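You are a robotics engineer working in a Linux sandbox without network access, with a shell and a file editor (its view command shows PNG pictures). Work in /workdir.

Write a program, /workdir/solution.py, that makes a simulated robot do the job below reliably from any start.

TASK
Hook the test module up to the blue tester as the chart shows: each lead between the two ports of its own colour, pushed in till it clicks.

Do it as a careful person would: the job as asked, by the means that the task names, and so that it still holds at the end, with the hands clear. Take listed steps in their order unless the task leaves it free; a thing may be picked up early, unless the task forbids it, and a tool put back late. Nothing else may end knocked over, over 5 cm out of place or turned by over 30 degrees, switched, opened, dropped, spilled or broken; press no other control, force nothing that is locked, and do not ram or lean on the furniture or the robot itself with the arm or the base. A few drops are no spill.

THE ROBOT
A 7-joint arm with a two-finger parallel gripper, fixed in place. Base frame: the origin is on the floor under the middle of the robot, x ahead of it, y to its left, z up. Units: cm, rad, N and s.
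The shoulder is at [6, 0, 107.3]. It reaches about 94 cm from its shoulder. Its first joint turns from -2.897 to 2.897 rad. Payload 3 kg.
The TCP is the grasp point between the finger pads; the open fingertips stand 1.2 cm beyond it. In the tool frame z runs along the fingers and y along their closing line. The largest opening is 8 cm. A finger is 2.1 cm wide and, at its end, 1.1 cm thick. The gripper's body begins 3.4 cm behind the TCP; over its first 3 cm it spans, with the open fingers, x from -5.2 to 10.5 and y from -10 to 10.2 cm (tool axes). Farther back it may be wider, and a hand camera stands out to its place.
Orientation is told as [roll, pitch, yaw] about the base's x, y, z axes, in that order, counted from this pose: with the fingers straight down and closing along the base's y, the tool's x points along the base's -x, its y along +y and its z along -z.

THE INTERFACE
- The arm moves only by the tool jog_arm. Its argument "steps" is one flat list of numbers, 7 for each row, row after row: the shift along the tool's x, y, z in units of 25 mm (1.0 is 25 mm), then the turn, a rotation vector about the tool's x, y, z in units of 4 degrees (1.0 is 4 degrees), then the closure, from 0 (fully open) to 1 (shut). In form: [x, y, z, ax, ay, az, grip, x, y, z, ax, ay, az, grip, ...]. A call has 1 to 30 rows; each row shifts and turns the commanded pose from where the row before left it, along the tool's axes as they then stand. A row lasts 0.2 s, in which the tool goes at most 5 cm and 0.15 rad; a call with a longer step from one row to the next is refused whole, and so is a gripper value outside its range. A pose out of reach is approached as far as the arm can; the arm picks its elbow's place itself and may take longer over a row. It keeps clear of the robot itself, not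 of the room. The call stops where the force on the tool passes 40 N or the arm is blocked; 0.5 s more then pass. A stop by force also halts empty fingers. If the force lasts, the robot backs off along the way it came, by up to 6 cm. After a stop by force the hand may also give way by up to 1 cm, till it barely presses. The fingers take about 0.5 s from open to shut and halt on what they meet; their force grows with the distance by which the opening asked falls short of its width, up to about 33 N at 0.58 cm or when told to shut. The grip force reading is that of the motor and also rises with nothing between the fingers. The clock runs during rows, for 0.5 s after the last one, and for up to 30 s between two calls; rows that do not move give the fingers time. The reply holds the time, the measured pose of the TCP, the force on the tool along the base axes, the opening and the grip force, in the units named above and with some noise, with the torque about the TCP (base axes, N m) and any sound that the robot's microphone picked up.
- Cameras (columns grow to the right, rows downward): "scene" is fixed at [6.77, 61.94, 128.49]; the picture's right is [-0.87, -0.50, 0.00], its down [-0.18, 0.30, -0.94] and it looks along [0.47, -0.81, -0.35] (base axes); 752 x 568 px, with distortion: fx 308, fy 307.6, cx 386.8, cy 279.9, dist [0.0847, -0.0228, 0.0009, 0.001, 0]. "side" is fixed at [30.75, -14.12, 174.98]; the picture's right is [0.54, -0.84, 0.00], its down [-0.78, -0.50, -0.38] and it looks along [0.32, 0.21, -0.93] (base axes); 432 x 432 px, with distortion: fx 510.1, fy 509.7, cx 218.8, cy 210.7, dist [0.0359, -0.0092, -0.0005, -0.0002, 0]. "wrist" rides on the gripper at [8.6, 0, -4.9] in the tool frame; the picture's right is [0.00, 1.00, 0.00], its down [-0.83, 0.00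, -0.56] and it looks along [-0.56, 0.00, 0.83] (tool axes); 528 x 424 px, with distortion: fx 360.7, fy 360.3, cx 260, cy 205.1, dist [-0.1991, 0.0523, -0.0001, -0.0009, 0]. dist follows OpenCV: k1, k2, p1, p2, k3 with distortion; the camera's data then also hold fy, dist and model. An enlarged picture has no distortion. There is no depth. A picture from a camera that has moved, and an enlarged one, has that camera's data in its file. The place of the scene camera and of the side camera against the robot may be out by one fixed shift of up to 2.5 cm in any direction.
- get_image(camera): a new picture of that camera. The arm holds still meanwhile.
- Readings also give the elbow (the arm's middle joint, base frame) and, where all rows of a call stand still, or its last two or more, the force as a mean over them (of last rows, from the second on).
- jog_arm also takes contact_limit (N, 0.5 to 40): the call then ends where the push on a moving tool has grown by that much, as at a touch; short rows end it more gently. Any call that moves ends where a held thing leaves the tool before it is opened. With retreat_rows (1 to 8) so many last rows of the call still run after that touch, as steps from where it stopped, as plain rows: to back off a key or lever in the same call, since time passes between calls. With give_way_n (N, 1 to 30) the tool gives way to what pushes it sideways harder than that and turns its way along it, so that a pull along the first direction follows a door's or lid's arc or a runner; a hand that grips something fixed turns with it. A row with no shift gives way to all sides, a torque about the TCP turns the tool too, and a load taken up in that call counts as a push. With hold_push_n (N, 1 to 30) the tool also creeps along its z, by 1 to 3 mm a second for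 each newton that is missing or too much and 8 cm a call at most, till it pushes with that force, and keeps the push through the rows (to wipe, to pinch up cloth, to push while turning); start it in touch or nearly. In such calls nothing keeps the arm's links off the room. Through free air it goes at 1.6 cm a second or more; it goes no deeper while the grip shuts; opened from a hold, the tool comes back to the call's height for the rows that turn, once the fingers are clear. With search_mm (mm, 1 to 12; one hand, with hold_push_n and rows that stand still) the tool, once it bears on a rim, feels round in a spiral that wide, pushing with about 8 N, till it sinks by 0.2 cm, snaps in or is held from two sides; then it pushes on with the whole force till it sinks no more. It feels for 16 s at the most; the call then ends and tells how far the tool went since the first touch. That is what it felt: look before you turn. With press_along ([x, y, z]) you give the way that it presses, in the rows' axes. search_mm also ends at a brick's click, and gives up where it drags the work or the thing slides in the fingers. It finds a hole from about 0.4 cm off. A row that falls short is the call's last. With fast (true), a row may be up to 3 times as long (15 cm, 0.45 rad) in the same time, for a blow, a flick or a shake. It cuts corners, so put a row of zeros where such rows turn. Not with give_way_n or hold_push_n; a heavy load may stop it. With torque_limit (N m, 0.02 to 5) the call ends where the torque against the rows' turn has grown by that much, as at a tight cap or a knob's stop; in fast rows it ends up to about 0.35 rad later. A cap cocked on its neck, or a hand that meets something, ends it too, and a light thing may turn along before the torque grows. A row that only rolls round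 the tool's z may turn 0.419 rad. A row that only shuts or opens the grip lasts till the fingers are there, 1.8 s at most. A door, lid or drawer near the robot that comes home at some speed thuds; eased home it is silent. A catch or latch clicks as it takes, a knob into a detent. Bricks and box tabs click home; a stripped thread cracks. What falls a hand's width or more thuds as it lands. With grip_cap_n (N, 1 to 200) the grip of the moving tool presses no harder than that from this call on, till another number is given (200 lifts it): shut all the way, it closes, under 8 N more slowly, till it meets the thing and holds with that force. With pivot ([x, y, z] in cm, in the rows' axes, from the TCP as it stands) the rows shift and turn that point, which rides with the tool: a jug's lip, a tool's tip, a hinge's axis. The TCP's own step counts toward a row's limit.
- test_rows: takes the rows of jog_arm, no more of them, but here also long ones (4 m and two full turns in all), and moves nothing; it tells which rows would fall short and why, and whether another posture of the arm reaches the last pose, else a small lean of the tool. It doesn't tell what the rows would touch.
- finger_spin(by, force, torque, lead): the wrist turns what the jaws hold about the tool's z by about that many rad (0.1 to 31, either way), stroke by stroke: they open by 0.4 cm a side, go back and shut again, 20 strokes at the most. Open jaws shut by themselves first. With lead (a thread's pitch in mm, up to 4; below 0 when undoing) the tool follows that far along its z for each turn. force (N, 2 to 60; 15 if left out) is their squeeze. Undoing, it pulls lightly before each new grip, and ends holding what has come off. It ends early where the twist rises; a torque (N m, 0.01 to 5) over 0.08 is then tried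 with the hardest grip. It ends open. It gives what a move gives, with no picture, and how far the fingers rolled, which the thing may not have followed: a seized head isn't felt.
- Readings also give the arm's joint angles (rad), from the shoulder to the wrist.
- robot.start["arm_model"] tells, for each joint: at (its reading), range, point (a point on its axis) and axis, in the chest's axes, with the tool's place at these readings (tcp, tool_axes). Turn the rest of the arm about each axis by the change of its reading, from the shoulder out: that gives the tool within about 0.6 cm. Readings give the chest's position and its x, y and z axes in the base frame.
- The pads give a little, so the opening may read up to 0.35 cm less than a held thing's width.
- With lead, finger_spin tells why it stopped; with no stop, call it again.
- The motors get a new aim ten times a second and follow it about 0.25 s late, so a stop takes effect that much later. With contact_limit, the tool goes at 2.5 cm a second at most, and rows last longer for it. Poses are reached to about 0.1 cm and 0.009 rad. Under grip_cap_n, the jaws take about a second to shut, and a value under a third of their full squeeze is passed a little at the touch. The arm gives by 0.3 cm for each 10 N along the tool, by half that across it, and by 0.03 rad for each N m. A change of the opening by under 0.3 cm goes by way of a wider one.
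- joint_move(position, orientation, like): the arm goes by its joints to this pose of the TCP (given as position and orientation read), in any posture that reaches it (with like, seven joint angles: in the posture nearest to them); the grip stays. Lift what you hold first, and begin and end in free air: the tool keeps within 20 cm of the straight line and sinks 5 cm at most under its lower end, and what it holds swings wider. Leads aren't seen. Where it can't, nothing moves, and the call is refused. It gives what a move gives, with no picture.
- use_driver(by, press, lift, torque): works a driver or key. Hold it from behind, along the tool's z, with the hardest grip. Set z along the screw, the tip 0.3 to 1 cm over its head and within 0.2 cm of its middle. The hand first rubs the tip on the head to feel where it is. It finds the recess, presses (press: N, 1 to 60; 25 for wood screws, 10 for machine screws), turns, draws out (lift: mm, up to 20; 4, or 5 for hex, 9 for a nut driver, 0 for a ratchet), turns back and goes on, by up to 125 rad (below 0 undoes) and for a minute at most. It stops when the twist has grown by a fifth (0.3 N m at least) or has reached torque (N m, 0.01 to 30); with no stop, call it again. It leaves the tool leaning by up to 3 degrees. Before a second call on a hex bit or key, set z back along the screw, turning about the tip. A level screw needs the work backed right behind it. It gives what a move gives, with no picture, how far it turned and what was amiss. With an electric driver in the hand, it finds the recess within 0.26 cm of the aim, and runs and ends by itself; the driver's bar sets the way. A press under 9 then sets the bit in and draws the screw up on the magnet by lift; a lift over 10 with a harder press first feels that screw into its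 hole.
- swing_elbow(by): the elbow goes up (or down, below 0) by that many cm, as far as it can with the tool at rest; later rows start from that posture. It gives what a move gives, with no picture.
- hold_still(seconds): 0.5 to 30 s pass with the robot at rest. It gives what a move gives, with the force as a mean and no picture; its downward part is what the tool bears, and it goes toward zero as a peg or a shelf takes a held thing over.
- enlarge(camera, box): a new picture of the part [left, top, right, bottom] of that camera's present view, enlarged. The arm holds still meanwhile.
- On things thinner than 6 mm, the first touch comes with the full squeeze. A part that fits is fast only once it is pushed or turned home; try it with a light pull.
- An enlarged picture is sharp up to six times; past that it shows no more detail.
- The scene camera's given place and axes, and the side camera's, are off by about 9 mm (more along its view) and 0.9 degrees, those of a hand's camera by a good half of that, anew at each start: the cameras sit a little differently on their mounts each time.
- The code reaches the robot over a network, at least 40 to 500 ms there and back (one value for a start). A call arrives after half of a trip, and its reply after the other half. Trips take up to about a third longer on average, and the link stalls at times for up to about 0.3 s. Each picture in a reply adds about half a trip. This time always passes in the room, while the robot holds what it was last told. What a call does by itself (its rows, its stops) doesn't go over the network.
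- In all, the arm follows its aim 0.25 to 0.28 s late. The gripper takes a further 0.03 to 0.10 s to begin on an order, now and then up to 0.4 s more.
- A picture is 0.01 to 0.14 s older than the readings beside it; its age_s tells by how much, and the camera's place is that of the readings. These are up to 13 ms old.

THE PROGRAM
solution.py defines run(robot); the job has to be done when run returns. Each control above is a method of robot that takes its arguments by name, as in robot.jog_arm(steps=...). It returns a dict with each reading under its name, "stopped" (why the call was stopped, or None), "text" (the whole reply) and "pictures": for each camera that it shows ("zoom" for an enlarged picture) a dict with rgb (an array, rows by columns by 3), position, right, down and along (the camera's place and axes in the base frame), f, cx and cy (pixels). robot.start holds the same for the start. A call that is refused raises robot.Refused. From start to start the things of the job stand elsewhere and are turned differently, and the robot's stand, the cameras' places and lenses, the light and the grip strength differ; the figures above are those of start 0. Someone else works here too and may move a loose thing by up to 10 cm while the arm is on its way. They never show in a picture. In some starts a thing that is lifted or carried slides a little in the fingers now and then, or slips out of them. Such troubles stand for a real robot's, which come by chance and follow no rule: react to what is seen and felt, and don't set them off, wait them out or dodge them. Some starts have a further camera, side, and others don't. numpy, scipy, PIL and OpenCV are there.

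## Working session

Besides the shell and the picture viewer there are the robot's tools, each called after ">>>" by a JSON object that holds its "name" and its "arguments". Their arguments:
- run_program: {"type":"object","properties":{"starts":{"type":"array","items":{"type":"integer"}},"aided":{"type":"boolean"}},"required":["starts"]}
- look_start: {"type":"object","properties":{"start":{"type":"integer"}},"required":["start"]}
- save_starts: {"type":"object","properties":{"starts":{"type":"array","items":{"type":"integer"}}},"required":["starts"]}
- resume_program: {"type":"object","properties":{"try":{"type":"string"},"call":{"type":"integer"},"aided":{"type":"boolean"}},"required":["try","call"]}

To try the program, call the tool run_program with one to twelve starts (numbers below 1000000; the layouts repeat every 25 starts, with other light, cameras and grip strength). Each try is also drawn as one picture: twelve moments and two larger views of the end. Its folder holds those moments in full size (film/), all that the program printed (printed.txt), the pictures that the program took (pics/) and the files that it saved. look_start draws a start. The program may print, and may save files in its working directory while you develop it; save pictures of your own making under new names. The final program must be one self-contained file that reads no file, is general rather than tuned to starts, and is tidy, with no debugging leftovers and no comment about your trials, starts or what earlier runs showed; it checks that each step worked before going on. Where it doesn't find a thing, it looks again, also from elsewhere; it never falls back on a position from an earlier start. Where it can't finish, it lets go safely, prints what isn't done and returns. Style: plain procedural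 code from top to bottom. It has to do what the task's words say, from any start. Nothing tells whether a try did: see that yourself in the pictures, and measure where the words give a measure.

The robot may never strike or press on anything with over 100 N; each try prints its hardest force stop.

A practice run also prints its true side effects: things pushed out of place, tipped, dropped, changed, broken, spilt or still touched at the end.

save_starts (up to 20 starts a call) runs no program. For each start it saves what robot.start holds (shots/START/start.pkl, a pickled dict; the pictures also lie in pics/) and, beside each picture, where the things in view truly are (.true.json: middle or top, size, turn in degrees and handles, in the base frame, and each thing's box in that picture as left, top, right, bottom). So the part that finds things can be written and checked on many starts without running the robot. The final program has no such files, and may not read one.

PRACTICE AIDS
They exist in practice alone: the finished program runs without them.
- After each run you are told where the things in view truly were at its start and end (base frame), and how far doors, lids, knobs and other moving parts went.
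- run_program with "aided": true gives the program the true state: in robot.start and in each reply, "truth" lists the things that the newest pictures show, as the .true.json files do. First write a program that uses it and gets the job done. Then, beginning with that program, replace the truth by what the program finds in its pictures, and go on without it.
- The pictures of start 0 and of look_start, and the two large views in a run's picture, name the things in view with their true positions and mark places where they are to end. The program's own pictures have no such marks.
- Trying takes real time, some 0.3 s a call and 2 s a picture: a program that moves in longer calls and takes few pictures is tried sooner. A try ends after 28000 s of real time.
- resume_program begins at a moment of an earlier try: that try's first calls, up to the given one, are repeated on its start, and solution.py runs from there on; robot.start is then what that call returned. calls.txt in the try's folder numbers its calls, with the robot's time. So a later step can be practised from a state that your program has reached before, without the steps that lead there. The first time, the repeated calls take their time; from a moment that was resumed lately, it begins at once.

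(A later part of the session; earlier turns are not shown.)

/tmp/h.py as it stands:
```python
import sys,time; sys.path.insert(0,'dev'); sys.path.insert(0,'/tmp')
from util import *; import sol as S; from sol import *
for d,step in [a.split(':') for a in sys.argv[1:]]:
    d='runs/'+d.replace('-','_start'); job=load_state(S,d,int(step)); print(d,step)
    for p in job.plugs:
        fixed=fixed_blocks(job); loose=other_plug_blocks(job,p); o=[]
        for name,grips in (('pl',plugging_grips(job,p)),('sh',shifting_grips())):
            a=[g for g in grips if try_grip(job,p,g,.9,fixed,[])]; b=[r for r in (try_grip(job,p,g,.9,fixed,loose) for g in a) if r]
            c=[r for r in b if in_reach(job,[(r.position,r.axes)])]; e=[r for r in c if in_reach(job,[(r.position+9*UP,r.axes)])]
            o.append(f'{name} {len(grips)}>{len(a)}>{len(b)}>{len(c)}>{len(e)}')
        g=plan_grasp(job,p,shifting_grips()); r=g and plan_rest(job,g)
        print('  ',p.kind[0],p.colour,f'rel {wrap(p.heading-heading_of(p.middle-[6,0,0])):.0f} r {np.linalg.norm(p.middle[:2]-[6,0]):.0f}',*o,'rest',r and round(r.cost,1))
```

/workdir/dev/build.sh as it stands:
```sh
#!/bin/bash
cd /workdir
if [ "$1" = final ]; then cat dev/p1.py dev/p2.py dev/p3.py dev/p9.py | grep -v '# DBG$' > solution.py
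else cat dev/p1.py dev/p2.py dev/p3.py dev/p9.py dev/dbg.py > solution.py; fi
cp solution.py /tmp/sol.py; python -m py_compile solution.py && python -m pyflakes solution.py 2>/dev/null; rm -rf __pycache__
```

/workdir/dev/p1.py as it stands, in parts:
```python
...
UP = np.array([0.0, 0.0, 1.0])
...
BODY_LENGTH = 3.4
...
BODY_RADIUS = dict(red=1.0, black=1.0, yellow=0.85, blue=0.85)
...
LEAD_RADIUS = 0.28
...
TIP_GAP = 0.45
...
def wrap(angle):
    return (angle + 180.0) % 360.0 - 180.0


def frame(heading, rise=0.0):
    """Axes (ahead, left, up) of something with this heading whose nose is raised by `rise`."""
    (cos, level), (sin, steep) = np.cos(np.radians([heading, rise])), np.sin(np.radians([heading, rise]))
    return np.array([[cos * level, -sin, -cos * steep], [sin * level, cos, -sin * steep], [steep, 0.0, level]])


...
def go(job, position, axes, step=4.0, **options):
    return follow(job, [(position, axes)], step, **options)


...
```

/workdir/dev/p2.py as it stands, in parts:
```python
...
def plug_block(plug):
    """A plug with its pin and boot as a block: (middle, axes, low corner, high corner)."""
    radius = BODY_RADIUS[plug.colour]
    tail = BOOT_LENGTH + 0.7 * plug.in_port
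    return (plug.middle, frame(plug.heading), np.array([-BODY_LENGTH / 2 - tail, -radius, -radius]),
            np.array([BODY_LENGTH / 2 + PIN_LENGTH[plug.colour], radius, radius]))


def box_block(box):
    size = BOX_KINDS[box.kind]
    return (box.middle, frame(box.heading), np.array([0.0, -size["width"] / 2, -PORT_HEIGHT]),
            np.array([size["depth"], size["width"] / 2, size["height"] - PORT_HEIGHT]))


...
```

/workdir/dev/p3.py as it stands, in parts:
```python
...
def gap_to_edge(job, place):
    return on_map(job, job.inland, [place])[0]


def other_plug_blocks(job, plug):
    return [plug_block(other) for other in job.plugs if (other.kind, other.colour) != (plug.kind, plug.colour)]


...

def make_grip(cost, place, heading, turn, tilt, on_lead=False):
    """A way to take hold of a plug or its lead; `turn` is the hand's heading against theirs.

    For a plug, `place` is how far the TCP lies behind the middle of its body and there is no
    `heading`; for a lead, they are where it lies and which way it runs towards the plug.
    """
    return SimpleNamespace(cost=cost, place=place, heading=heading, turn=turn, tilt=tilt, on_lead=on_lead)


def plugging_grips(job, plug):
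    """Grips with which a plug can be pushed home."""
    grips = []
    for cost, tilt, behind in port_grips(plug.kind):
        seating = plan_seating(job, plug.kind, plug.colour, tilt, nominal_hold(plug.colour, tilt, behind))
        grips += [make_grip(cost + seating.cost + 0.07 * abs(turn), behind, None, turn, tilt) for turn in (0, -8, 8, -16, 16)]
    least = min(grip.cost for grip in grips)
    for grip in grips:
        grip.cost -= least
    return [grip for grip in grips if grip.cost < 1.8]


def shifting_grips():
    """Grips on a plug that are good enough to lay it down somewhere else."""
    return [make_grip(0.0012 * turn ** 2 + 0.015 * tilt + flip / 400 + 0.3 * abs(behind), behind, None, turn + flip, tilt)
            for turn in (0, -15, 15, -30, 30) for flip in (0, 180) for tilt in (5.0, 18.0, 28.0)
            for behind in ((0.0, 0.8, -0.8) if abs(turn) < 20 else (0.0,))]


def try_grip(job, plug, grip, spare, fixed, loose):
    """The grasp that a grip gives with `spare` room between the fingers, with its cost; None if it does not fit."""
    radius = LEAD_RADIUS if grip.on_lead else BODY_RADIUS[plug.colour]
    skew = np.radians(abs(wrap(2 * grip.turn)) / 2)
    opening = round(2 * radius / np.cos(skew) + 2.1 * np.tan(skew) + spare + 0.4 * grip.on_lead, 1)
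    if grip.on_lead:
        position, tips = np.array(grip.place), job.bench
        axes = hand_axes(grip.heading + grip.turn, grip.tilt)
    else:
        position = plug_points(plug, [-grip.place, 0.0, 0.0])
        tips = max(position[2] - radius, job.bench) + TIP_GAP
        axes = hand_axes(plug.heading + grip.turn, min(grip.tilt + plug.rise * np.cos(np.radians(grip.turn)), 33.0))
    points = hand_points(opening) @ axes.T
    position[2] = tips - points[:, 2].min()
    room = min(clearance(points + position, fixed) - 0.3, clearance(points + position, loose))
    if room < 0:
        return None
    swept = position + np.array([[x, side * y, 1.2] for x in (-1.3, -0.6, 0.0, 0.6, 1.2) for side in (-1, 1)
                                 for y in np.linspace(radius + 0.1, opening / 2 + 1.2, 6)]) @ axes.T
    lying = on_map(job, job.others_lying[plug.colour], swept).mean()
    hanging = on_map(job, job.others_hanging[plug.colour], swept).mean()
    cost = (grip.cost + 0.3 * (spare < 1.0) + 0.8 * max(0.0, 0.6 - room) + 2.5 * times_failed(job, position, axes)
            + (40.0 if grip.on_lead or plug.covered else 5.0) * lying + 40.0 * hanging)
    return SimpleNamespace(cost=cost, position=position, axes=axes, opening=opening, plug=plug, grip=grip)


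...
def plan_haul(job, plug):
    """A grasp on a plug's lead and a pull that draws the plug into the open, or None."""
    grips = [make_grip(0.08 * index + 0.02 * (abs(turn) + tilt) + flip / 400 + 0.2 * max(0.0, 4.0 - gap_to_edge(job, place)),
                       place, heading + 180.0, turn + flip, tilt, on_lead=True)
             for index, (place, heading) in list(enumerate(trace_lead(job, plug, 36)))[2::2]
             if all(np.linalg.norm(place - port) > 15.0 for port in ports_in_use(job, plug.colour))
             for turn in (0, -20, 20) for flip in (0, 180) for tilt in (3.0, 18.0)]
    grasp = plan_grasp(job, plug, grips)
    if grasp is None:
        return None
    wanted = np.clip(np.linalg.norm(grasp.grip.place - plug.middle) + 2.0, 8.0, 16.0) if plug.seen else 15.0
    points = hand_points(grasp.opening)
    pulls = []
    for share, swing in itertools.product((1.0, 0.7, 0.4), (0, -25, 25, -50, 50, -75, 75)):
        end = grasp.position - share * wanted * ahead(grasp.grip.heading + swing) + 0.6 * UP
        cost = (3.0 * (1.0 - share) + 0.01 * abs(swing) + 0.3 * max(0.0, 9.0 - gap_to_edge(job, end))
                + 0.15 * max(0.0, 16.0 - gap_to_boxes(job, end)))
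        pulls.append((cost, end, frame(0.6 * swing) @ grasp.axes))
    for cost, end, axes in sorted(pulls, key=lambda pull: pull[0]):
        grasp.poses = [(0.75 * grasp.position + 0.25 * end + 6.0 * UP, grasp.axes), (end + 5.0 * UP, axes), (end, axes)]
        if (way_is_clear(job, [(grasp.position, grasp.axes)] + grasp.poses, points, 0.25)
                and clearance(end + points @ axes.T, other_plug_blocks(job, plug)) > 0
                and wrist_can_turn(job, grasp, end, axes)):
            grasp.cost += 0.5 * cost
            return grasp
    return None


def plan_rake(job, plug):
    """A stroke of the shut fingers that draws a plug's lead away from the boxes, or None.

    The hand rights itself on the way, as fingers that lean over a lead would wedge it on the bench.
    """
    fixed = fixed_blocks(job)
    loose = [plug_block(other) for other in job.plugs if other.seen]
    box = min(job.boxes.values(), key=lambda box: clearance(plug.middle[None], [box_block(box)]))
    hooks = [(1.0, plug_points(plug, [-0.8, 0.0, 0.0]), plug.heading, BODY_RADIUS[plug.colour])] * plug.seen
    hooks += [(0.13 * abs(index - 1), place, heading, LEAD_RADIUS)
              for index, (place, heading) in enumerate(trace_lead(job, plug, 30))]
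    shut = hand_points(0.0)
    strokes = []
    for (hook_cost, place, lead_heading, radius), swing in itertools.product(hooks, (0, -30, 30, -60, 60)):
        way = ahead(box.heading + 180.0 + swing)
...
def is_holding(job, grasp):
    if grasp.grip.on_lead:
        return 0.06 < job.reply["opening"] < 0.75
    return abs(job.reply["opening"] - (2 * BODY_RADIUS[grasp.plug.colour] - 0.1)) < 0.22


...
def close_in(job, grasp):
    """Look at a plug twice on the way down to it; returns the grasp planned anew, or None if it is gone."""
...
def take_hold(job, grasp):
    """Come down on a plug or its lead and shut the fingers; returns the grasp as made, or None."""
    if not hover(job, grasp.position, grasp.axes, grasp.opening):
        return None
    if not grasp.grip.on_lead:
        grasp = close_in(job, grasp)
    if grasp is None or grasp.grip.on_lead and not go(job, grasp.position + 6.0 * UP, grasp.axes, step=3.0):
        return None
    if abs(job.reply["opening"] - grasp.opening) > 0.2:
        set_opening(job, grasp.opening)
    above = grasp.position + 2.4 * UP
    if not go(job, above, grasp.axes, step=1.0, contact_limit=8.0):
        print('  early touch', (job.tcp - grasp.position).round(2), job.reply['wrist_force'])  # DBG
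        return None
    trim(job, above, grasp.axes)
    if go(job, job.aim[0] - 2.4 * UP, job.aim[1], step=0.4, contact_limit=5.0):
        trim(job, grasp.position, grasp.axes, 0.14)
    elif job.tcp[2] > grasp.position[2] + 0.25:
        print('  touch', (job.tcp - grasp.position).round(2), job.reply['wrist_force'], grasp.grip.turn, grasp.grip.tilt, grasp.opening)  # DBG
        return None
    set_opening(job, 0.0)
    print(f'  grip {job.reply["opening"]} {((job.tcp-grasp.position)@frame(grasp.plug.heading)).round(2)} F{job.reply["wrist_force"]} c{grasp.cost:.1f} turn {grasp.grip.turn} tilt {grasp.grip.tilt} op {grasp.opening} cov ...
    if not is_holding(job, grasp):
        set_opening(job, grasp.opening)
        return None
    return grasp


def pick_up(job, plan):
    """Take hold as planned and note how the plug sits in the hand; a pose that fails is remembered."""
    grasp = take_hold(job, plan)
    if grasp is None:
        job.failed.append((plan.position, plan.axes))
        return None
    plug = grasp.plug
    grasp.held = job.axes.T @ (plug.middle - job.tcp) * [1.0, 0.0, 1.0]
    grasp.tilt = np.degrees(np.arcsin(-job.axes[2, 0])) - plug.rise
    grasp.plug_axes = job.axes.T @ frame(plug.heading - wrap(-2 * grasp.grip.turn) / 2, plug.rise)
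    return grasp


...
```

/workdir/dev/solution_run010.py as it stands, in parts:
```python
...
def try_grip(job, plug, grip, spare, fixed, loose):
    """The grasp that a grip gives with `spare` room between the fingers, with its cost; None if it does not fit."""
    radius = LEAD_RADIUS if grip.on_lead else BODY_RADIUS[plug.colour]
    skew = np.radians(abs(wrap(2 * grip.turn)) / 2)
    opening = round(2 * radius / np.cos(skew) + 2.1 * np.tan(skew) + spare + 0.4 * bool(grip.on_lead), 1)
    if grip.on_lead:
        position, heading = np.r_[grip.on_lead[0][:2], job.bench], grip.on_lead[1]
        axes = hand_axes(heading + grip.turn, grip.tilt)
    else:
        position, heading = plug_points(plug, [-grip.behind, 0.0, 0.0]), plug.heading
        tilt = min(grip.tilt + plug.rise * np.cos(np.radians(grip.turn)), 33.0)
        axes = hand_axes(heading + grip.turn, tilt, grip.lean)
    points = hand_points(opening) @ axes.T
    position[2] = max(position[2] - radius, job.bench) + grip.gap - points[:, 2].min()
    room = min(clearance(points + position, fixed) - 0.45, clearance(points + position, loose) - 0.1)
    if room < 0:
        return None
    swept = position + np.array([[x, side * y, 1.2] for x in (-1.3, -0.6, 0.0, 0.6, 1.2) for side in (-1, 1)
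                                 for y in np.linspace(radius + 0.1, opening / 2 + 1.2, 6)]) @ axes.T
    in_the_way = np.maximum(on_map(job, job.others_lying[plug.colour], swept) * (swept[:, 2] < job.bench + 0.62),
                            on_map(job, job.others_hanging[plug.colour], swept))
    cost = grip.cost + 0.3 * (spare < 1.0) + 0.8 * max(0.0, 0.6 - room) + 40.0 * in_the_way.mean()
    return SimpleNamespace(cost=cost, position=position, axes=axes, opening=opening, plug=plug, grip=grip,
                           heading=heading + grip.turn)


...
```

```bash
cd /workdir; python - <<'E'
p=open('dev/p3.py').read()
def rep(a,b,n=1):
    global p
    assert p.count(a)>=1,a
    assert n==0 or p.count(a)==n,(a,p.count(a))
    p=p.replace(a,b)
rep('''    return [plug_block(other) for other in job.plugs if (other.kind, other.colour) != (plug.kind, plug.colour)]''',
'''    others = [other for other in job.plugs if other.seen and (other.kind, other.colour) != (plug.kind, plug.colour)]
    return [block for other in others for block in body_and_pin(other)]''')
rep('''def make_grip(cost, place, heading, turn, tilt, on_lead=False):
    """A way to take hold of a plug or its lead; `turn` is the hand's heading against theirs.

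    For a plug, `place` is how far the TCP lies behind the middle of its body and there is no
    `heading`; for a lead, they are where it lies and which way it runs towards the plug.
    """
    return SimpleNamespace(cost=cost, place=place, heading=heading, turn=turn, tilt=tilt, on_lead=on_lead)
''','''def make_grip(part, cost, turn, tilt, behind=None, place=None, heading=None):
    """A way to take hold of a plug's "body", its "boot" or its "lead", with the hand at `turn` to it.

    On a plug the TCP lies `behind` the middle of the body; a lead is taken at a `place` where it
    runs towards the plug with that `heading`.
    """
    return SimpleNamespace(part=part, cost=cost, turn=turn, tilt=tilt, behind=behind, place=place, heading=heading)
''')
rep('''make_grip(cost + seating.cost + 0.07 * abs(turn), behind, None, turn, tilt) for''','''make_grip("body", cost + seating.cost + 0.07 * abs(turn), turn, tilt, behind) for''')
rep('''    return [make_grip(0.0012 * turn ** 2 + 0.015 * tilt + flip / 400 + 0.3 * abs(behind), behind, None, turn + flip, tilt)
            for turn in (0, -15, 15, -30, 30) for flip in (0, 180) for tilt in (5.0, 18.0, 28.0)
            for behind in ((0.0, 0.8, -0.8) if abs(turn) < 20 else (0.0,))]
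''','''    grips = []
    for turn, flip, tilt in itertools.product((0, -15, 15, -30, 30), (0, 180), (4.0, 18.0, 28.0)):
        cost = 0.0012 * turn ** 2 + 0.015 * tilt + flip / 400
        grips.append(make_grip("body", cost, turn + flip, tilt, 0.0))
        if abs(turn) < 20:
            grips += [make_grip("body", cost + 0.25, turn + flip, tilt, behind) for behind in (0.8, -0.8)]
            grips += [make_grip("boot", cost + 1.2, turn + flip, tilt, 3.4)] * (tilt < 20)
    return grips
''')
rep('''    radius = LEAD_RADIUS if grip.on_lead else BODY_RADIUS[plug.colour]
''','''    radius = dict(body=BODY_RADIUS[plug.colour], boot=0.5, lead=0.45)[grip.part]
''')
rep(''' + spare + 0.4 * grip.on_lead, 1)
    if grip.on_lead:''',''' + spare, 1)
    if grip.part == "lead":''')
rep('''[-grip.place, 0.0, 0.0])
        tips = max(position[2] - radius, job.bench) + TIP_GAP''','''[-grip.behind, 0.0, 0.0])
        tips = max(position[2] - BODY_RADIUS[plug.colour], job.bench) + TIP_GAP - 0.15 * (grip.part == "boot")''')
rep('''np.linspace(radius + 0.1, opening''','''np.linspace(radius, opening''')
rep('''(40.0 if grip.on_lead or plug.covered else 5.0)''','''(40.0 if grip.part == "lead" or plug.covered else 5.0)''')
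rep('''    grips = [make_grip(0.08 * index + 0.02 * (abs(turn) + tilt) + flip / 400 + 0.2 * max(0.0, 4.0 - gap_to_edge(job, place)),
                       place, heading + 180.0, turn + flip, tilt, on_lead=True)''','''    grips = [make_grip("lead", 0.08 * index + 0.02 * (abs(turn) + tilt) + flip / 400 + 0.2 * max(0.0, 4.0 - gap_to_edge(job, place)),
                       turn + flip, tilt, place=place, heading=heading + 180.0)''')
rep('''    loose = [plug_block(other) for other in job.plugs if other.seen]''','''    loose = [block for other in job.plugs if other.seen for block in body_and_pin(other)]''')
rep('''    if grasp.grip.on_lead:
        return 0.06 < job.reply["opening"] < 0.75
    return abs(job.reply["opening"] - (2 * BODY_RADIUS[grasp.plug.colour] - 0.1)) < 0.22''','''    width = 2 * BODY_RADIUS[grasp.plug.colour]
    least, most = dict(body=(width - 0.32, width + 0.12), boot=(0.06, 1.2), lead=(0.06, 0.75))[grasp.grip.part]
    return least < job.reply["opening"] < most''')
rep('''    if not grasp.grip.on_lead:
        grasp = close_in(job, grasp)
    if grasp is None or grasp.grip.on_lead and not go(job, grasp.position + 6.0 * UP, grasp.axes, step=3.0):
        return None''','''    if grasp.grip.part != "lead":
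        grasp = close_in(job, grasp)
    elif not go(job, grasp.position + 6.0 * UP, grasp.axes, step=3.0):
        return None
    if grasp is None:
        return None''')
rep('''turn {grasp.grip.turn} tilt''','''{grasp.grip.part} turn {grasp.grip.turn} tilt''')
rep('''frame(plug.heading - wrap(-2 * grasp.grip.turn) / 2, plug.rise)''','''frame(plug.heading + wrap(2 * grasp.grip.turn) / 2, plug.rise)''')
open('dev/p3.py','w').write(p)
p=open('dev/p2.py').read()
rep('''def box_block(box):''','''def body_and_pin(plug):
    """A loose plug as two blocks; its boot gives way and is left out."""
    middle, axes, low, high = plug_block(plug)
    return [(middle, axes, low + [0.8, 0.0, 0.0], np.r_[BODY_LENGTH / 2, high[1:]]),
            (middle, axes, np.array([0.0, -0.45, -0.3]), np.array([high[0], 0.45, 0.3]))]


def box_block(box):''')
open('dev/p2.py','w').write(p)
E
dev/build.sh; python /tmp/h.py 010-4:4 010-4:6 010-10:8 | grep ' t '; python /tmp/g.py 010-4:0 010-4:12 010-10:8 010-13:12
```

```text
   t red rel -57 r 59 pl 5>5>2>2>2 sh 78>78>6>6>6 rest 0.4
   t blue rel -70 r 60 pl 5>1>0>0>0 sh 78>30>24>24>24 rest 1.5
   t black rel -44 r 63 pl 5>5>0>0>0 sh 78>78>19>19>19 rest 0.7
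   t yellow rel -90 r 56 pl 5>5>5>5>5 sh 78>78>78>78>78 rest 1.6
   t red rel -88 r 54 pl 5>5>0>0>0 sh 78>78>23>23>23 rest 4.1
   t yellow rel -80 r 57 pl 5>3>0>0>0 sh 78>33>13>13>13 rest 1.1
   t blue rel -71 r 61 pl 5>0>0>0>0 sh 78>0>0>0>0 rest None
   t black rel -90 r 55 pl 5>5>0>0>0 sh 78>78>10>10>10 rest 1.7
   t red rel -78 r 43 pl 5>5>0>0>0 sh 78>78>14>14>14 rest 3.1
   t yellow rel -79 r 45 pl 5>5>0>0>0 sh 78>78>0>0>0 rest None
   t blue rel -78 r 54 pl 5>0>0>0>0 sh 78>2>2>2>2 rest 0.8
   opt pl m-blue -1.5+0.3
runs/010_start4 0 plug_in blue module 0.6s 0 20.0
   opt pl t-black 3.5+inf   opt ha m-yellow 3.7+1.8   opt pl t-yellow 4.2+inf   opt pl t-blue 4.9+inf
runs/010_start4 12 haul yellow module 0.8s 0 3.0
   opt pl m-black 1.4+27.5   opt pl t-red 2.5+inf   opt sh t-blue 4.4+3.0   opt sh m-black 4.4+4.4   opt ha t-blue 4.9+1.4   opt sh t-red 5.5+5.3
runs/010_start10 8 haul blue tester 1.8s 0 3.0
   opt ha m-yellow 0.7+3.1   opt ra m-yellow 1.7+7.3   opt sh m-yellow 2.2+inf   opt sh t-yellow 3.7+inf
runs/010_start13 12 haul yellow module 4.1s -20 3.0
```

>>> {"name": "run_program", "arguments": {"starts": [101,102,104,106,109,110,111,113,115,116,117,119]}}

```text
start 101: the program ran to its end; ended at 744 s after 410 calls; force stops 0; side effects: none; picture: runs/012_start101/film.png
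truly, at the start (base frame, cm): red lead middle [39.1, 39.2, 74.4]; red plug middle [19.1, 61.3, 75.0], turned -143.0 degrees; red plug middle [59.1, 17.1, 75.0], turned -142.0 degrees; black lead middle [46.1, 41.6, 74.4]; black plug middle [24.8, 62.4, 75.0], turned -140.0 degrees; black plug middle [67.4, 20.7, 75.0], turned -139.0 degrees; yellow lead middle [50.3, 44.2, 74.3]; yellow plug middle [30.2, 65.7, 74.8], turned 45.0 degrees; yellow plug middle [70.4, 22.7, 74.8], turned 45.0 degrees; blue lead middle [55.1, 46.3, 74.3]; blue plug middle [35.6, 68.4, 74.8], turned 43.0 degrees; blue plug middle [74.5, 24.2, 74.8], turned 43.0 degrees
truly, at the end (base frame, cm): red lead middle [39.3, 50.1, 76.2]; red plug middle [36.2, 70.7, 78.8], turned 36.0 degrees; red plug middle [61.4, 48.8, 78.8], turned -61.0 degrees; black lead middle [42.4, 45.9, 76.2]; black plug middle [41.2, 65.8, 78.8], turned 56.0 degrees; black plug middle [64.5, 44.2, 78.8], turned -101.0 degrees; yellow lead middle [52.6, 42.9, 76.6]; yellow plug middle [41.3, 63.5, 74.9], turned -23.0 degrees; yellow plug middle [73.5, 30.2, 78.8], turned -60.0 degrees; blue lead middle [49.2, 39.7, 77.3]; blue plug middle [50.8, 55.5, 78.8], turned -51.0 degrees; blue plug middle [67.4, 39.3, 78.8], turned 55.0 degrees; blue tester middle [75.0, 44.5, 80.5], turned -56.0 degrees
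NOT done no loose plug can be found and reached ['yellow in the module']

start 102: the program ran to its end; ended at 687 s after 397 calls; force stops 0; side effects: none; picture: runs/012_start102/film.png
truly, at the start (base frame, cm): red lead middle [56.7, 1.4, 74.4]; red plug middle [55.6, 31.2, 75.0], turned 177.0 degrees; red plug middle [57.7, -28.4, 75.0], turned 178.0 degrees; black lead middle [62.4, 8.9, 74.4]; black plug middle [62.9, 38.7, 75.0], turned 174.0 degrees; black plug middle [61.9, -20.9, 75.0], turned 174.0 degrees; yellow lead middle [65.9, 19.3, 74.3]; yellow plug middle [67.3, 48.7, 74.8], turned -1.0 degrees; yellow plug middle [64.6, -10.2, 74.8], turned -1.0 degrees; blue lead middle [67.5, 12.0, 74.3]; blue plug middle [68.2, 41.5, 74.8], turned 0.0 degrees; blue plug middle [66.7, -17.4, 74.8], turned 1.0 degrees
truly, at the end (base frame, cm): red lead middle [62.9, 24.2, 76.4]; red plug middle [73.9, 39.5, 78.8], turned 25.0 degrees; red plug middle [79.7, 8.3, 78.8], turned -106.0 degrees; black lead middle [61.8, 18.5, 76.3]; black plug middle [73.6, 32.5, 78.8], turned 4.0 degrees; black plug middle [78.2, 2.9, 78.8], turned -107.0 degrees; yellow lead middle [61.6, 8.5, 76.0]; yellow plug middle [72.9, 25.6, 78.8], turned 87.0 degrees; yellow plug middle [73.4, -13.2, 78.8], turned 73.0 degrees; blue lead middle [61.4, 5.0, 76.0]; blue plug middle [72.6, 18.6, 78.8], turned -28.0 degrees; blue plug middle [76.4, -2.4, 78.8], turned -121.0 degrees; blue tester middle [85.3, -4.8, 80.5], turned -105.0 degrees; test module middle [81.3, 28.7, 78.4], turned -93.0 degrees; wiring chart middle [110.4, 16.5, 87.3], turned -88.0 degrees
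All done 685.8 14

start 104: the program ran to its end; ended at 645 s after 353 calls; force stops 0; side effects: none; picture: runs/012_start104/film.png
truly, at the start (base frame, cm): red lead middle [39.1, 39.4, 74.4]; red plug middle [16.4, 58.8, 75.0], turned -136.0 degrees; red plug middle [61.7, 20.0, 75.0], turned -134.0 degrees; black lead middle [46.0, 44.2, 74.4]; black plug middle [24.8, 65.1, 75.0], turned -136.0 degrees; black plug middle [67.9, 24.1, 75.0], turned -132.0 degrees; yellow lead middle [38.0, 59.2, 74.4]; yellow plug middle [18.5, 81.2, 74.8], turned 41.0 degrees; yellow plug middle [57.4, 37.4, 74.8], turned 31.0 degrees; blue lead middle [43.0, 53.6, 74.6]; blue plug middle [21.0, 73.1, 74.8], turned 39.0 degrees; blue plug middle [64.8, 33.8, 74.8], turned -135.0 degrees
truly, at the end (base frame, cm): red lead middle [29.3, 57.1, 76.3]; red plug middle [29.5, 79.3, 78.8], turned 66.0 degrees; red plug middle [49.7, 52.6, 78.8], turned -80.0 degrees; black lead middle [36.1, 50.8, 76.4]; black plug middle [34.7, 74.7, 78.8], turned 115.0 degrees; black plug middle [53.1, 48.2, 78.8], turned -69.0 degrees; yellow lead middle [42.4, 47.8, 76.4]; yellow plug middle [39.8, 69.9, 78.8], turned -1.0 degrees; yellow plug middle [63.2, 34.8, 78.8], turned -120.0 degrees; blue lead middle [39.7, 45.4, 76.0]; blue plug middle [44.9, 65.2, 78.8], turned -42.0 degrees; blue plug middle [56.3, 43.6, 78.8], turned -52.0 degrees; blue tester middle [63.6, 49.3, 80.5], turned -52.0 degrees; wiring chart middle [72.1, 75.5, 87.3], turned -44.0 degrees; test module middle [42.6, 78.4, 78.4], turned -41.0 degrees
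All done 644.3 12

start 106: the program ran to its end; ended at 920 s after 547 calls; force stops 1, the hardest at 40 N; side effects: none; picture: runs/012_start106/film.png
truly, at the start (base frame, cm): red lead middle [31.1, 55.8, 74.4]; red plug middle [13.5, 79.8, 75.0], turned -134.0 degrees; red plug middle [48.5, 31.7, 75.0], turned -136.0 degrees; black lead middle [38.7, 47.4, 74.6]; black plug middle [16.8, 66.9, 75.0], turned -166.0 degrees; black plug middle [60.2, 27.4, 75.0], turned -147.0 degrees; yellow lead middle [41.1, 53.8, 74.3]; yellow plug middle [21.0, 75.4, 74.8], turned 45.0 degrees; yellow plug middle [61.4, 32.4, 74.8], turned 45.0 degrees; blue lead middle [45.8, 57.1, 74.3]; blue plug middle [24.5, 77.5, 74.8], turned 48.0 degrees; blue plug middle [67.1, 36.7, 74.8], turned 48.0 degrees
truly, at the end (base frame, cm): red lead middle [32.4, 56.4, 76.4]; red plug middle [28.2, 76.5, 78.8], turned 47.0 degrees; red plug middle [54.3, 57.3, 78.8], turned -71.0 degrees; black lead middle [37.1, 52.2, 76.0]; black plug middle [33.4, 71.9, 78.8], turned 40.0 degrees; black plug middle [58.5, 53.6, 78.8], turned -176.0 degrees; yellow lead middle [46.9, 46.1, 76.2]; yellow plug middle [38.5, 66.9, 78.8], turned 116.0 degrees; yellow plug middle [70.5, 41.9, 78.7], turned -163.0 degrees; blue lead middle [55.4, 49.4, 77.4]; blue plug middle [43.8, 62.3, 78.7], turned -39.0 degrees; blue plug middle [62.4, 49.6, 78.8], turned -42.0 degrees; test module middle [41.3, 75.5, 78.4], turned -41.0 degrees; blue tester middle [68.6, 56.3, 80.5], turned -43.0 degrees
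All done 917.6 20

start 109: the program ran to its end; ended at 567 s after 326 calls; force stops 2, the hardest at 40 N; side effects: none; picture: runs/012_start109/film.png
truly, at the start (base frame, cm): red lead middle [29.4, 33.4, 74.4]; red plug middle [8.3, 54.4, 75.0], turned -140.0 degrees; red plug middle [50.5, 12.3, 75.0], turned -139.0 degrees; black lead middle [36.2, 34.9, 74.4]; black plug middle [14.4, 55.2, 75.0], turned -138.0 degrees; black plug middle [58.1, 14.7, 75.0], turned -138.0 degrees; yellow lead middle [30.8, 52.3, 74.3]; yellow plug middle [7.5, 70.2, 74.8], turned 55.0 degrees; yellow plug middle [54.9, 35.5, 74.8], turned 58.0 degrees; blue lead middle [41.9, 45.9, 74.4]; blue plug middle [25.2, 70.1, 74.8], turned 38.0 degrees; blue plug middle [59.5, 22.5, 74.8], turned 42.0 degrees; blue tester middle [61.4, 47.1, 80.5], turned -45.0 degrees
truly, at the end (base frame, cm): red lead middle [27.0, 53.3, 76.1]; red plug middle [27.3, 75.1, 78.8], turned -9.0 degrees; red plug middle [47.2, 48.9, 78.8], turned 180.0 degrees; black lead middle [31.2, 48.5, 76.4]; black plug middle [32.0, 69.9, 78.8], turned 15.0 degrees; black plug middle [51.2, 44.9, 78.8], turned -141.0 degrees; yellow lead middle [41.7, 41.5, 75.8]; yellow plug middle [36.4, 64.5, 78.8], turned -19.0 degrees; yellow plug middle [62.7, 32.7, 78.7], turned -110.0 degrees; blue lead middle [37.7, 39.9, 76.0]; blue plug middle [41.1, 59.3, 78.8], turned -46.0 degrees; blue plug middle [54.9, 40.7, 78.8], turned -46.0 degrees; test module middle [40.2, 72.6, 78.4], turned -48.0 degrees; blue tester middle [61.5, 47.2, 80.5], turned -45.0 degrees; wiring chart middle [69.6, 71.9, 87.3], turned -49.0 degrees
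All done 565.5 10

start 110: the program ran to its end; ended at 608 s after 375 calls; force stops 0; side effects: none; picture: runs/012_start110/film.png
truly, at the start (base frame, cm): red lead middle [20.2, 54.0, 74.5]; red plug middle [3.6, 78.7, 75.0], turned -138.0 degrees; red plug middle [37.1, 29.5, 75.0], turned -152.0 degrees; black lead middle [40.6, 44.4, 74.7]; black plug middle [16.7, 62.1, 75.0], turned -124.0 degrees; black plug middle [61.7, 23.6, 75.0], turned 36.0 degrees; yellow lead middle [27.0, 51.2, 74.3]; yellow plug middle [4.9, 70.8, 74.8], turned 55.0 degrees; yellow plug middle [49.0, 31.6, 74.8], turned 54.0 degrees; blue lead middle [33.6, 51.8, 74.3]; blue plug middle [11.7, 71.5, 74.8], turned 54.0 degrees; blue plug middle [56.5, 33.4, 74.8], turned 59.0 degrees; blue tester middle [56.5, 50.3, 80.5], turned -59.0 degrees
truly, at the end (base frame, cm): red lead middle [20.1, 55.3, 76.5]; red plug middle [16.3, 74.5, 78.8], turned 3.0 degrees; red plug middle [43.3, 55.7, 78.8], turned -63.0 degrees; black lead middle [23.2, 51.2, 76.2]; black plug middle [21.5, 69.9, 78.8], turned 137.0 degrees; black plug middle [46.1, 50.9, 78.8], turned 121.0 degrees; yellow lead middle [31.0, 43.5, 76.6]; yellow plug middle [26.5, 64.9, 78.8], turned 96.0 degrees; yellow plug middle [54.2, 36.1, 78.8], turned -90.0 degrees; blue lead middle [30.5, 43.2, 76.0]; blue plug middle [31.6, 60.3, 78.8], turned 76.0 degrees; blue plug middle [48.7, 45.8, 78.8], turned -58.0 degrees; test module middle [29.3, 73.4, 78.4], turned -42.0 degrees; wiring chart middle [56.8, 83.8, 87.3], turned -40.0 degrees; blue tester middle [56.7, 50.5, 80.5], turned -60.0 degrees
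All done 607.2 12

start 111: the program ran to its end; ended at 880 s after 458 calls; force stops 0; side effects: none; picture: runs/012_start111/film.png
truly, at the start (base frame, cm): red lead middle [24.6, 38.8, 74.4]; red plug middle [3.2, 59.5, 75.0], turned -140.0 degrees; red plug middle [46.0, 18.0, 75.0], turned -138.0 degrees; black lead middle [23.1, 54.1, 74.4]; black plug middle [6.4, 78.7, 75.0], turned -154.0 degrees; black plug middle [40.0, 29.5, 75.0], turned -152.0 degrees; yellow lead middle [35.2, 43.8, 74.3]; yellow plug middle [16.8, 66.8, 74.8], turned 38.0 degrees; yellow plug middle [54.6, 21.6, 74.8], turned 45.0 degrees; blue lead middle [42.9, 45.5, 74.3]; blue plug middle [22.8, 67.1, 74.8], turned 45.0 degrees; blue plug middle [63.0, 24.0, 74.8], turned 45.0 degrees; blue tester middle [56.7, 49.2, 80.5], turned -50.0 degrees
truly, at the end (base frame, cm): red lead middle [21.5, 54.2, 76.1]; red plug middle [19.9, 75.6, 78.8], turned 78.0 degrees; red plug middle [42.7, 52.0, 78.8], turned -119.0 degrees; black lead middle [25.7, 49.8, 76.4]; black plug middle [25.2, 71.1, 78.8], turned 15.0 degrees; black plug middle [46.3, 47.7, 78.8], turned -129.0 degrees; yellow lead middle [35.5, 42.9, 75.8]; yellow plug middle [30.4, 66.3, 78.7], turned 50.0 degrees; yellow plug middle [56.9, 34.7, 78.7], turned -136.0 degrees; blue lead middle [32.7, 42.0, 75.9]; blue plug middle [35.7, 61.8, 78.8], turned -39.0 degrees; blue plug middle [49.7, 43.2, 78.8], turned -127.0 degrees; blue tester middle [56.7, 49.2, 80.5], turned -50.0 degrees; wiring chart middle [67.8, 75.4, 87.3], turned -46.0 degrees; test module middle [33.0, 74.9, 78.4], turned -40.0 degrees
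All done 879.7 16

start 113: the program ran to its end; ended at 1021 s after 573 calls; force stops 0; side effects: none; picture: runs/012_start113/film.png
truly, at the start (base frame, cm): red lead middle [32.2, 39.7, 74.4]; red plug middle [13.3, 62.6, 75.0], turned -60.0 degrees; red plug middle [52.4, 17.8, 75.0], turned -145.0 degrees; black lead middle [19.7, 41.1, 74.4]; black plug middle [-1.4, 62.2, 75.0], turned -141.0 degrees; black plug middle [40.8, 20.1, 75.0], turned -140.0 degrees; yellow lead middle [26.2, 54.6, 74.4]; yellow plug middle [7.9, 77.2, 74.8], turned 33.0 degrees; yellow plug middle [50.2, 40.7, 74.9], turned -1.0 degrees; blue lead middle [26.8, 50.9, 74.4]; blue plug middle [2.9, 68.1, 74.8], turned 55.0 degrees; blue plug middle [50.5, 33.6, 74.8], turned 49.0 degrees; test module middle [27.6, 67.9, 78.4], turned -40.0 degrees
truly, at the end (base frame, cm): red lead middle [20.6, 47.9, 76.3]; red plug middle [14.7, 68.9, 78.8], turned 108.0 degrees; red plug middle [42.0, 48.3, 78.8], turned -82.0 degrees; black lead middle [23.4, 45.2, 76.3]; black plug middle [20.0, 64.4, 78.8], turned 18.0 degrees; black plug middle [46.3, 44.7, 78.8], turned 176.0 degrees; yellow lead middle [21.4, 46.3, 76.6]; yellow plug middle [25.2, 59.7, 78.8], turned 140.0 degrees; yellow plug middle [34.3, 38.1, 74.9], turned 52.0 degrees; blue lead middle [29.4, 41.6, 77.3]; blue plug middle [30.4, 55.1, 78.7], turned 95.0 degrees; blue plug middle [50.3, 40.8, 78.8], turned 108.0 degrees; test module middle [27.8, 68.2, 78.4], turned -40.0 degrees; blue tester middle [56.3, 47.7, 80.5], turned -41.0 degrees
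NOT done too many attempts ['yellow in the tester']

start 115: the program ran to its end; ended at 1160 s after 712 calls; force stops 1, the hardest at 40 N; side effects: none; picture: runs/012_start115/film.png
truly, at the start (base frame, cm): red lead middle [28.7, 54.5, 74.5]; red plug middle [7.4, 75.0, 75.0], turned -156.0 degrees; red plug middle [54.6, 41.2, 75.0], turned -69.0 degrees; black lead middle [33.5, 40.6, 74.4]; black plug middle [13.8, 63.0, 75.0], turned -148.0 degrees; black plug middle [53.7, 18.8, 75.0], turned -143.0 degrees; yellow lead middle [42.4, 43.5, 74.3]; yellow plug middle [21.7, 64.5, 74.8], turned 49.0 degrees; yellow plug middle [63.2, 22.6, 74.8], turned 50.0 degrees; blue lead middle [39.3, 52.6, 74.3]; blue plug middle [17.7, 72.7, 74.8], turned 49.0 degrees; blue plug middle [60.8, 32.5, 74.8], turned 49.0 degrees
truly, at the end (base frame, cm): red lead middle [29.2, 54.4, 76.3]; red plug middle [29.5, 76.2, 78.8], turned 15.0 degrees; red plug middle [49.8, 50.9, 78.8], turned -74.0 degrees; black lead middle [33.9, 49.3, 76.2]; black plug middle [34.7, 71.4, 78.8], turned -35.0 degrees; black plug middle [53.2, 46.5, 78.8], turned -165.0 degrees; yellow lead middle [42.9, 42.8, 75.9]; yellow plug middle [39.8, 66.8, 78.8], turned 46.0 degrees; yellow plug middle [63.3, 33.1, 78.8], turned -168.0 degrees; blue lead middle [40.1, 42.9, 75.7]; blue plug middle [45.1, 62.2, 78.8], turned -39.0 degrees; blue plug middle [56.4, 41.9, 78.8], turned -55.0 degrees; test module middle [42.6, 75.3, 78.4], turned -41.0 degrees; blue tester middle [63.7, 47.6, 80.5], turned -52.0 degrees; wiring chart middle [64.1, 83.1, 87.3], turned -49.0 degrees
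NOT done too many attempts ['black in the module']

start 116: the program ran to its end; ended at 1073 s after 600 calls; force stops 1, the hardest at 40 N; side effects: none; picture: runs/012_start116/film.png
truly, at the start (base frame, cm): red lead middle [55.2, 11.9, 74.7]; red plug middle [57.3, 41.7, 75.0], turned 177.0 degrees; red plug middle [54.9, -17.9, 75.0], turned 0.0 degrees; black lead middle [56.3, -7.3, 74.7]; black plug middle [51.4, 21.9, 75.0], turned 175.0 degrees; black plug middle [60.8, -36.5, 75.0], turned 166.0 degrees; yellow lead middle [54.3, -3.6, 74.4]; yellow plug middle [69.3, 20.6, 74.9], turned -119.0 degrees; yellow plug middle [52.1, -31.1, 74.8], turned 18.0 degrees; blue lead middle [63.4, 2.0, 74.3]; blue plug middle [64.6, 31.4, 74.8], turned 2.0 degrees; blue plug middle [62.3, -27.5, 74.8], turned 4.0 degrees; blue tester middle [74.7, -14.0, 80.5], turned -99.0 degrees
truly, at the end (base frame, cm): red lead middle [53.9, 13.8, 76.3]; red plug middle [68.6, 28.8, 78.8], turned 5.0 degrees; red plug middle [67.5, -1.7, 78.8], turned -169.0 degrees; black lead middle [53.0, 10.4, 75.4]; black plug middle [69.7, 21.9, 78.8], turned 18.0 degrees; black plug middle [57.7, -14.3, 75.2], turned 6.0 degrees; yellow lead middle [56.5, -1.3, 76.2]; yellow plug middle [70.6, 14.9, 78.8], turned -37.0 degrees; yellow plug middle [63.8, -23.6, 78.8], turned -103.0 degrees; blue lead middle [54.4, 0.4, 75.4]; blue plug middle [71.6, 8.0, 78.7], turned -78.0 degrees; blue plug middle [65.4, -12.6, 78.6], turned -103.0 degrees; blue tester middle [74.7, -14.1, 80.5], turned -98.0 degrees; test module middle [78.1, 19.7, 78.4], turned -81.0 degrees
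NOT done too many attempts ['black in the tester']

start 117: the program ran to its end; ended at 612 s after 346 calls; force stops 2, the hardest at 40 N; side effects: none; picture: runs/012_start117/film.png
truly, at the start (base frame, cm): red lead middle [56.0, 12.0, 74.4]; red plug middle [58.2, 41.8, 75.0], turned 170.0 degrees; red plug middle [53.8, -17.7, 75.0], turned 172.0 degrees; black lead middle [48.4, -2.3, 74.4]; black plug middle [50.2, 27.5, 75.0], turned 171.0 degrees; black plug middle [46.7, -32.0, 75.0], turned 172.0 degrees; yellow lead middle [52.7, -4.4, 74.3]; yellow plug middle [54.7, 25.0, 74.8], turned -2.0 degrees; yellow plug middle [50.8, -33.8, 74.8], turned -2.0 degrees; blue lead middle [61.4, 4.8, 74.3]; blue plug middle [61.1, 34.2, 74.8], turned 3.0 degrees; blue plug middle [61.8, -24.7, 74.8], turned 3.0 degrees
truly, at the end (base frame, cm): red lead middle [54.6, 15.2, 76.2]; red plug middle [68.5, 31.2, 78.8], turned -26.0 degrees; red plug middle [68.3, -1.1, 78.8], turned 119.0 degrees; black lead middle [54.3, 10.9, 76.3]; black plug middle [68.2, 24.2, 78.8], turned 12.0 degrees; black plug middle [67.4, -6.6, 78.8], turned 175.0 degrees; yellow lead middle [54.4, -1.9, 76.5]; yellow plug middle [67.6, 17.2, 78.8], turned -28.0 degrees; yellow plug middle [64.3, -23.1, 78.8], turned -102.0 degrees; blue lead middle [53.0, -3.5, 75.7]; blue plug middle [67.3, 10.2, 78.8], turned -16.0 degrees; blue plug middle [66.2, -12.1, 78.8], turned 93.0 degrees; blue tester middle [75.3, -13.6, 80.5], turned -99.0 degrees; test module middle [76.0, 20.4, 78.4], turned -92.0 degrees; wiring chart middle [100.6, 6.3, 87.3], turned -91.0 degrees
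All done 611.9 11

start 119: the program ran to its end; ended at 1028 s after 592 calls; force stops 0; side effects: none; picture: runs/012_start119/film.png
truly, at the start (base frame, cm): red lead middle [40.8, 39.7, 74.4]; red plug middle [21.0, 62.0, 75.0], turned -144.0 degrees; red plug middle [60.7, 17.5, 75.0], turned -142.0 degrees; black lead middle [36.7, 49.2, 74.4]; black plug middle [15.4, 70.1, 75.0], turned -143.0 degrees; black plug middle [57.2, 27.6, 75.0], turned -148.0 degrees; yellow lead middle [45.2, 43.6, 74.3]; yellow plug middle [25.1, 65.1, 74.8], turned 46.0 degrees; yellow plug middle [65.4, 22.1, 74.8], turned 45.0 degrees; blue lead middle [46.1, 53.7, 74.3]; blue plug middle [24.8, 74.1, 74.8], turned 48.0 degrees; blue plug middle [67.4, 33.4, 74.8], turned 48.0 degrees
truly, at the end (base frame, cm): red lead middle [29.6, 55.3, 75.5]; red plug middle [16.6, 75.6, 75.0], turned 19.0 degrees; red plug middle [53.7, 57.4, 78.8], turned -61.0 degrees; black lead middle [35.0, 55.3, 76.2]; black plug middle [35.1, 75.1, 78.8], turned 81.0 degrees; black plug middle [56.8, 52.8, 78.8], turned -167.0 degrees; yellow lead middle [43.8, 47.1, 75.9]; yellow plug middle [39.3, 69.4, 78.8], turned 77.0 degrees; yellow plug middle [65.8, 38.6, 78.8], turned -126.0 degrees; blue lead middle [40.8, 46.1, 76.7]; blue plug middle [43.7, 64.1, 78.8], turned 88.0 degrees; blue plug middle [59.6, 47.9, 78.8], turned 124.0 degrees; test module middle [43.4, 77.4, 78.4], turned -50.0 degrees
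NOT done too many attempts ['red in the module']
```

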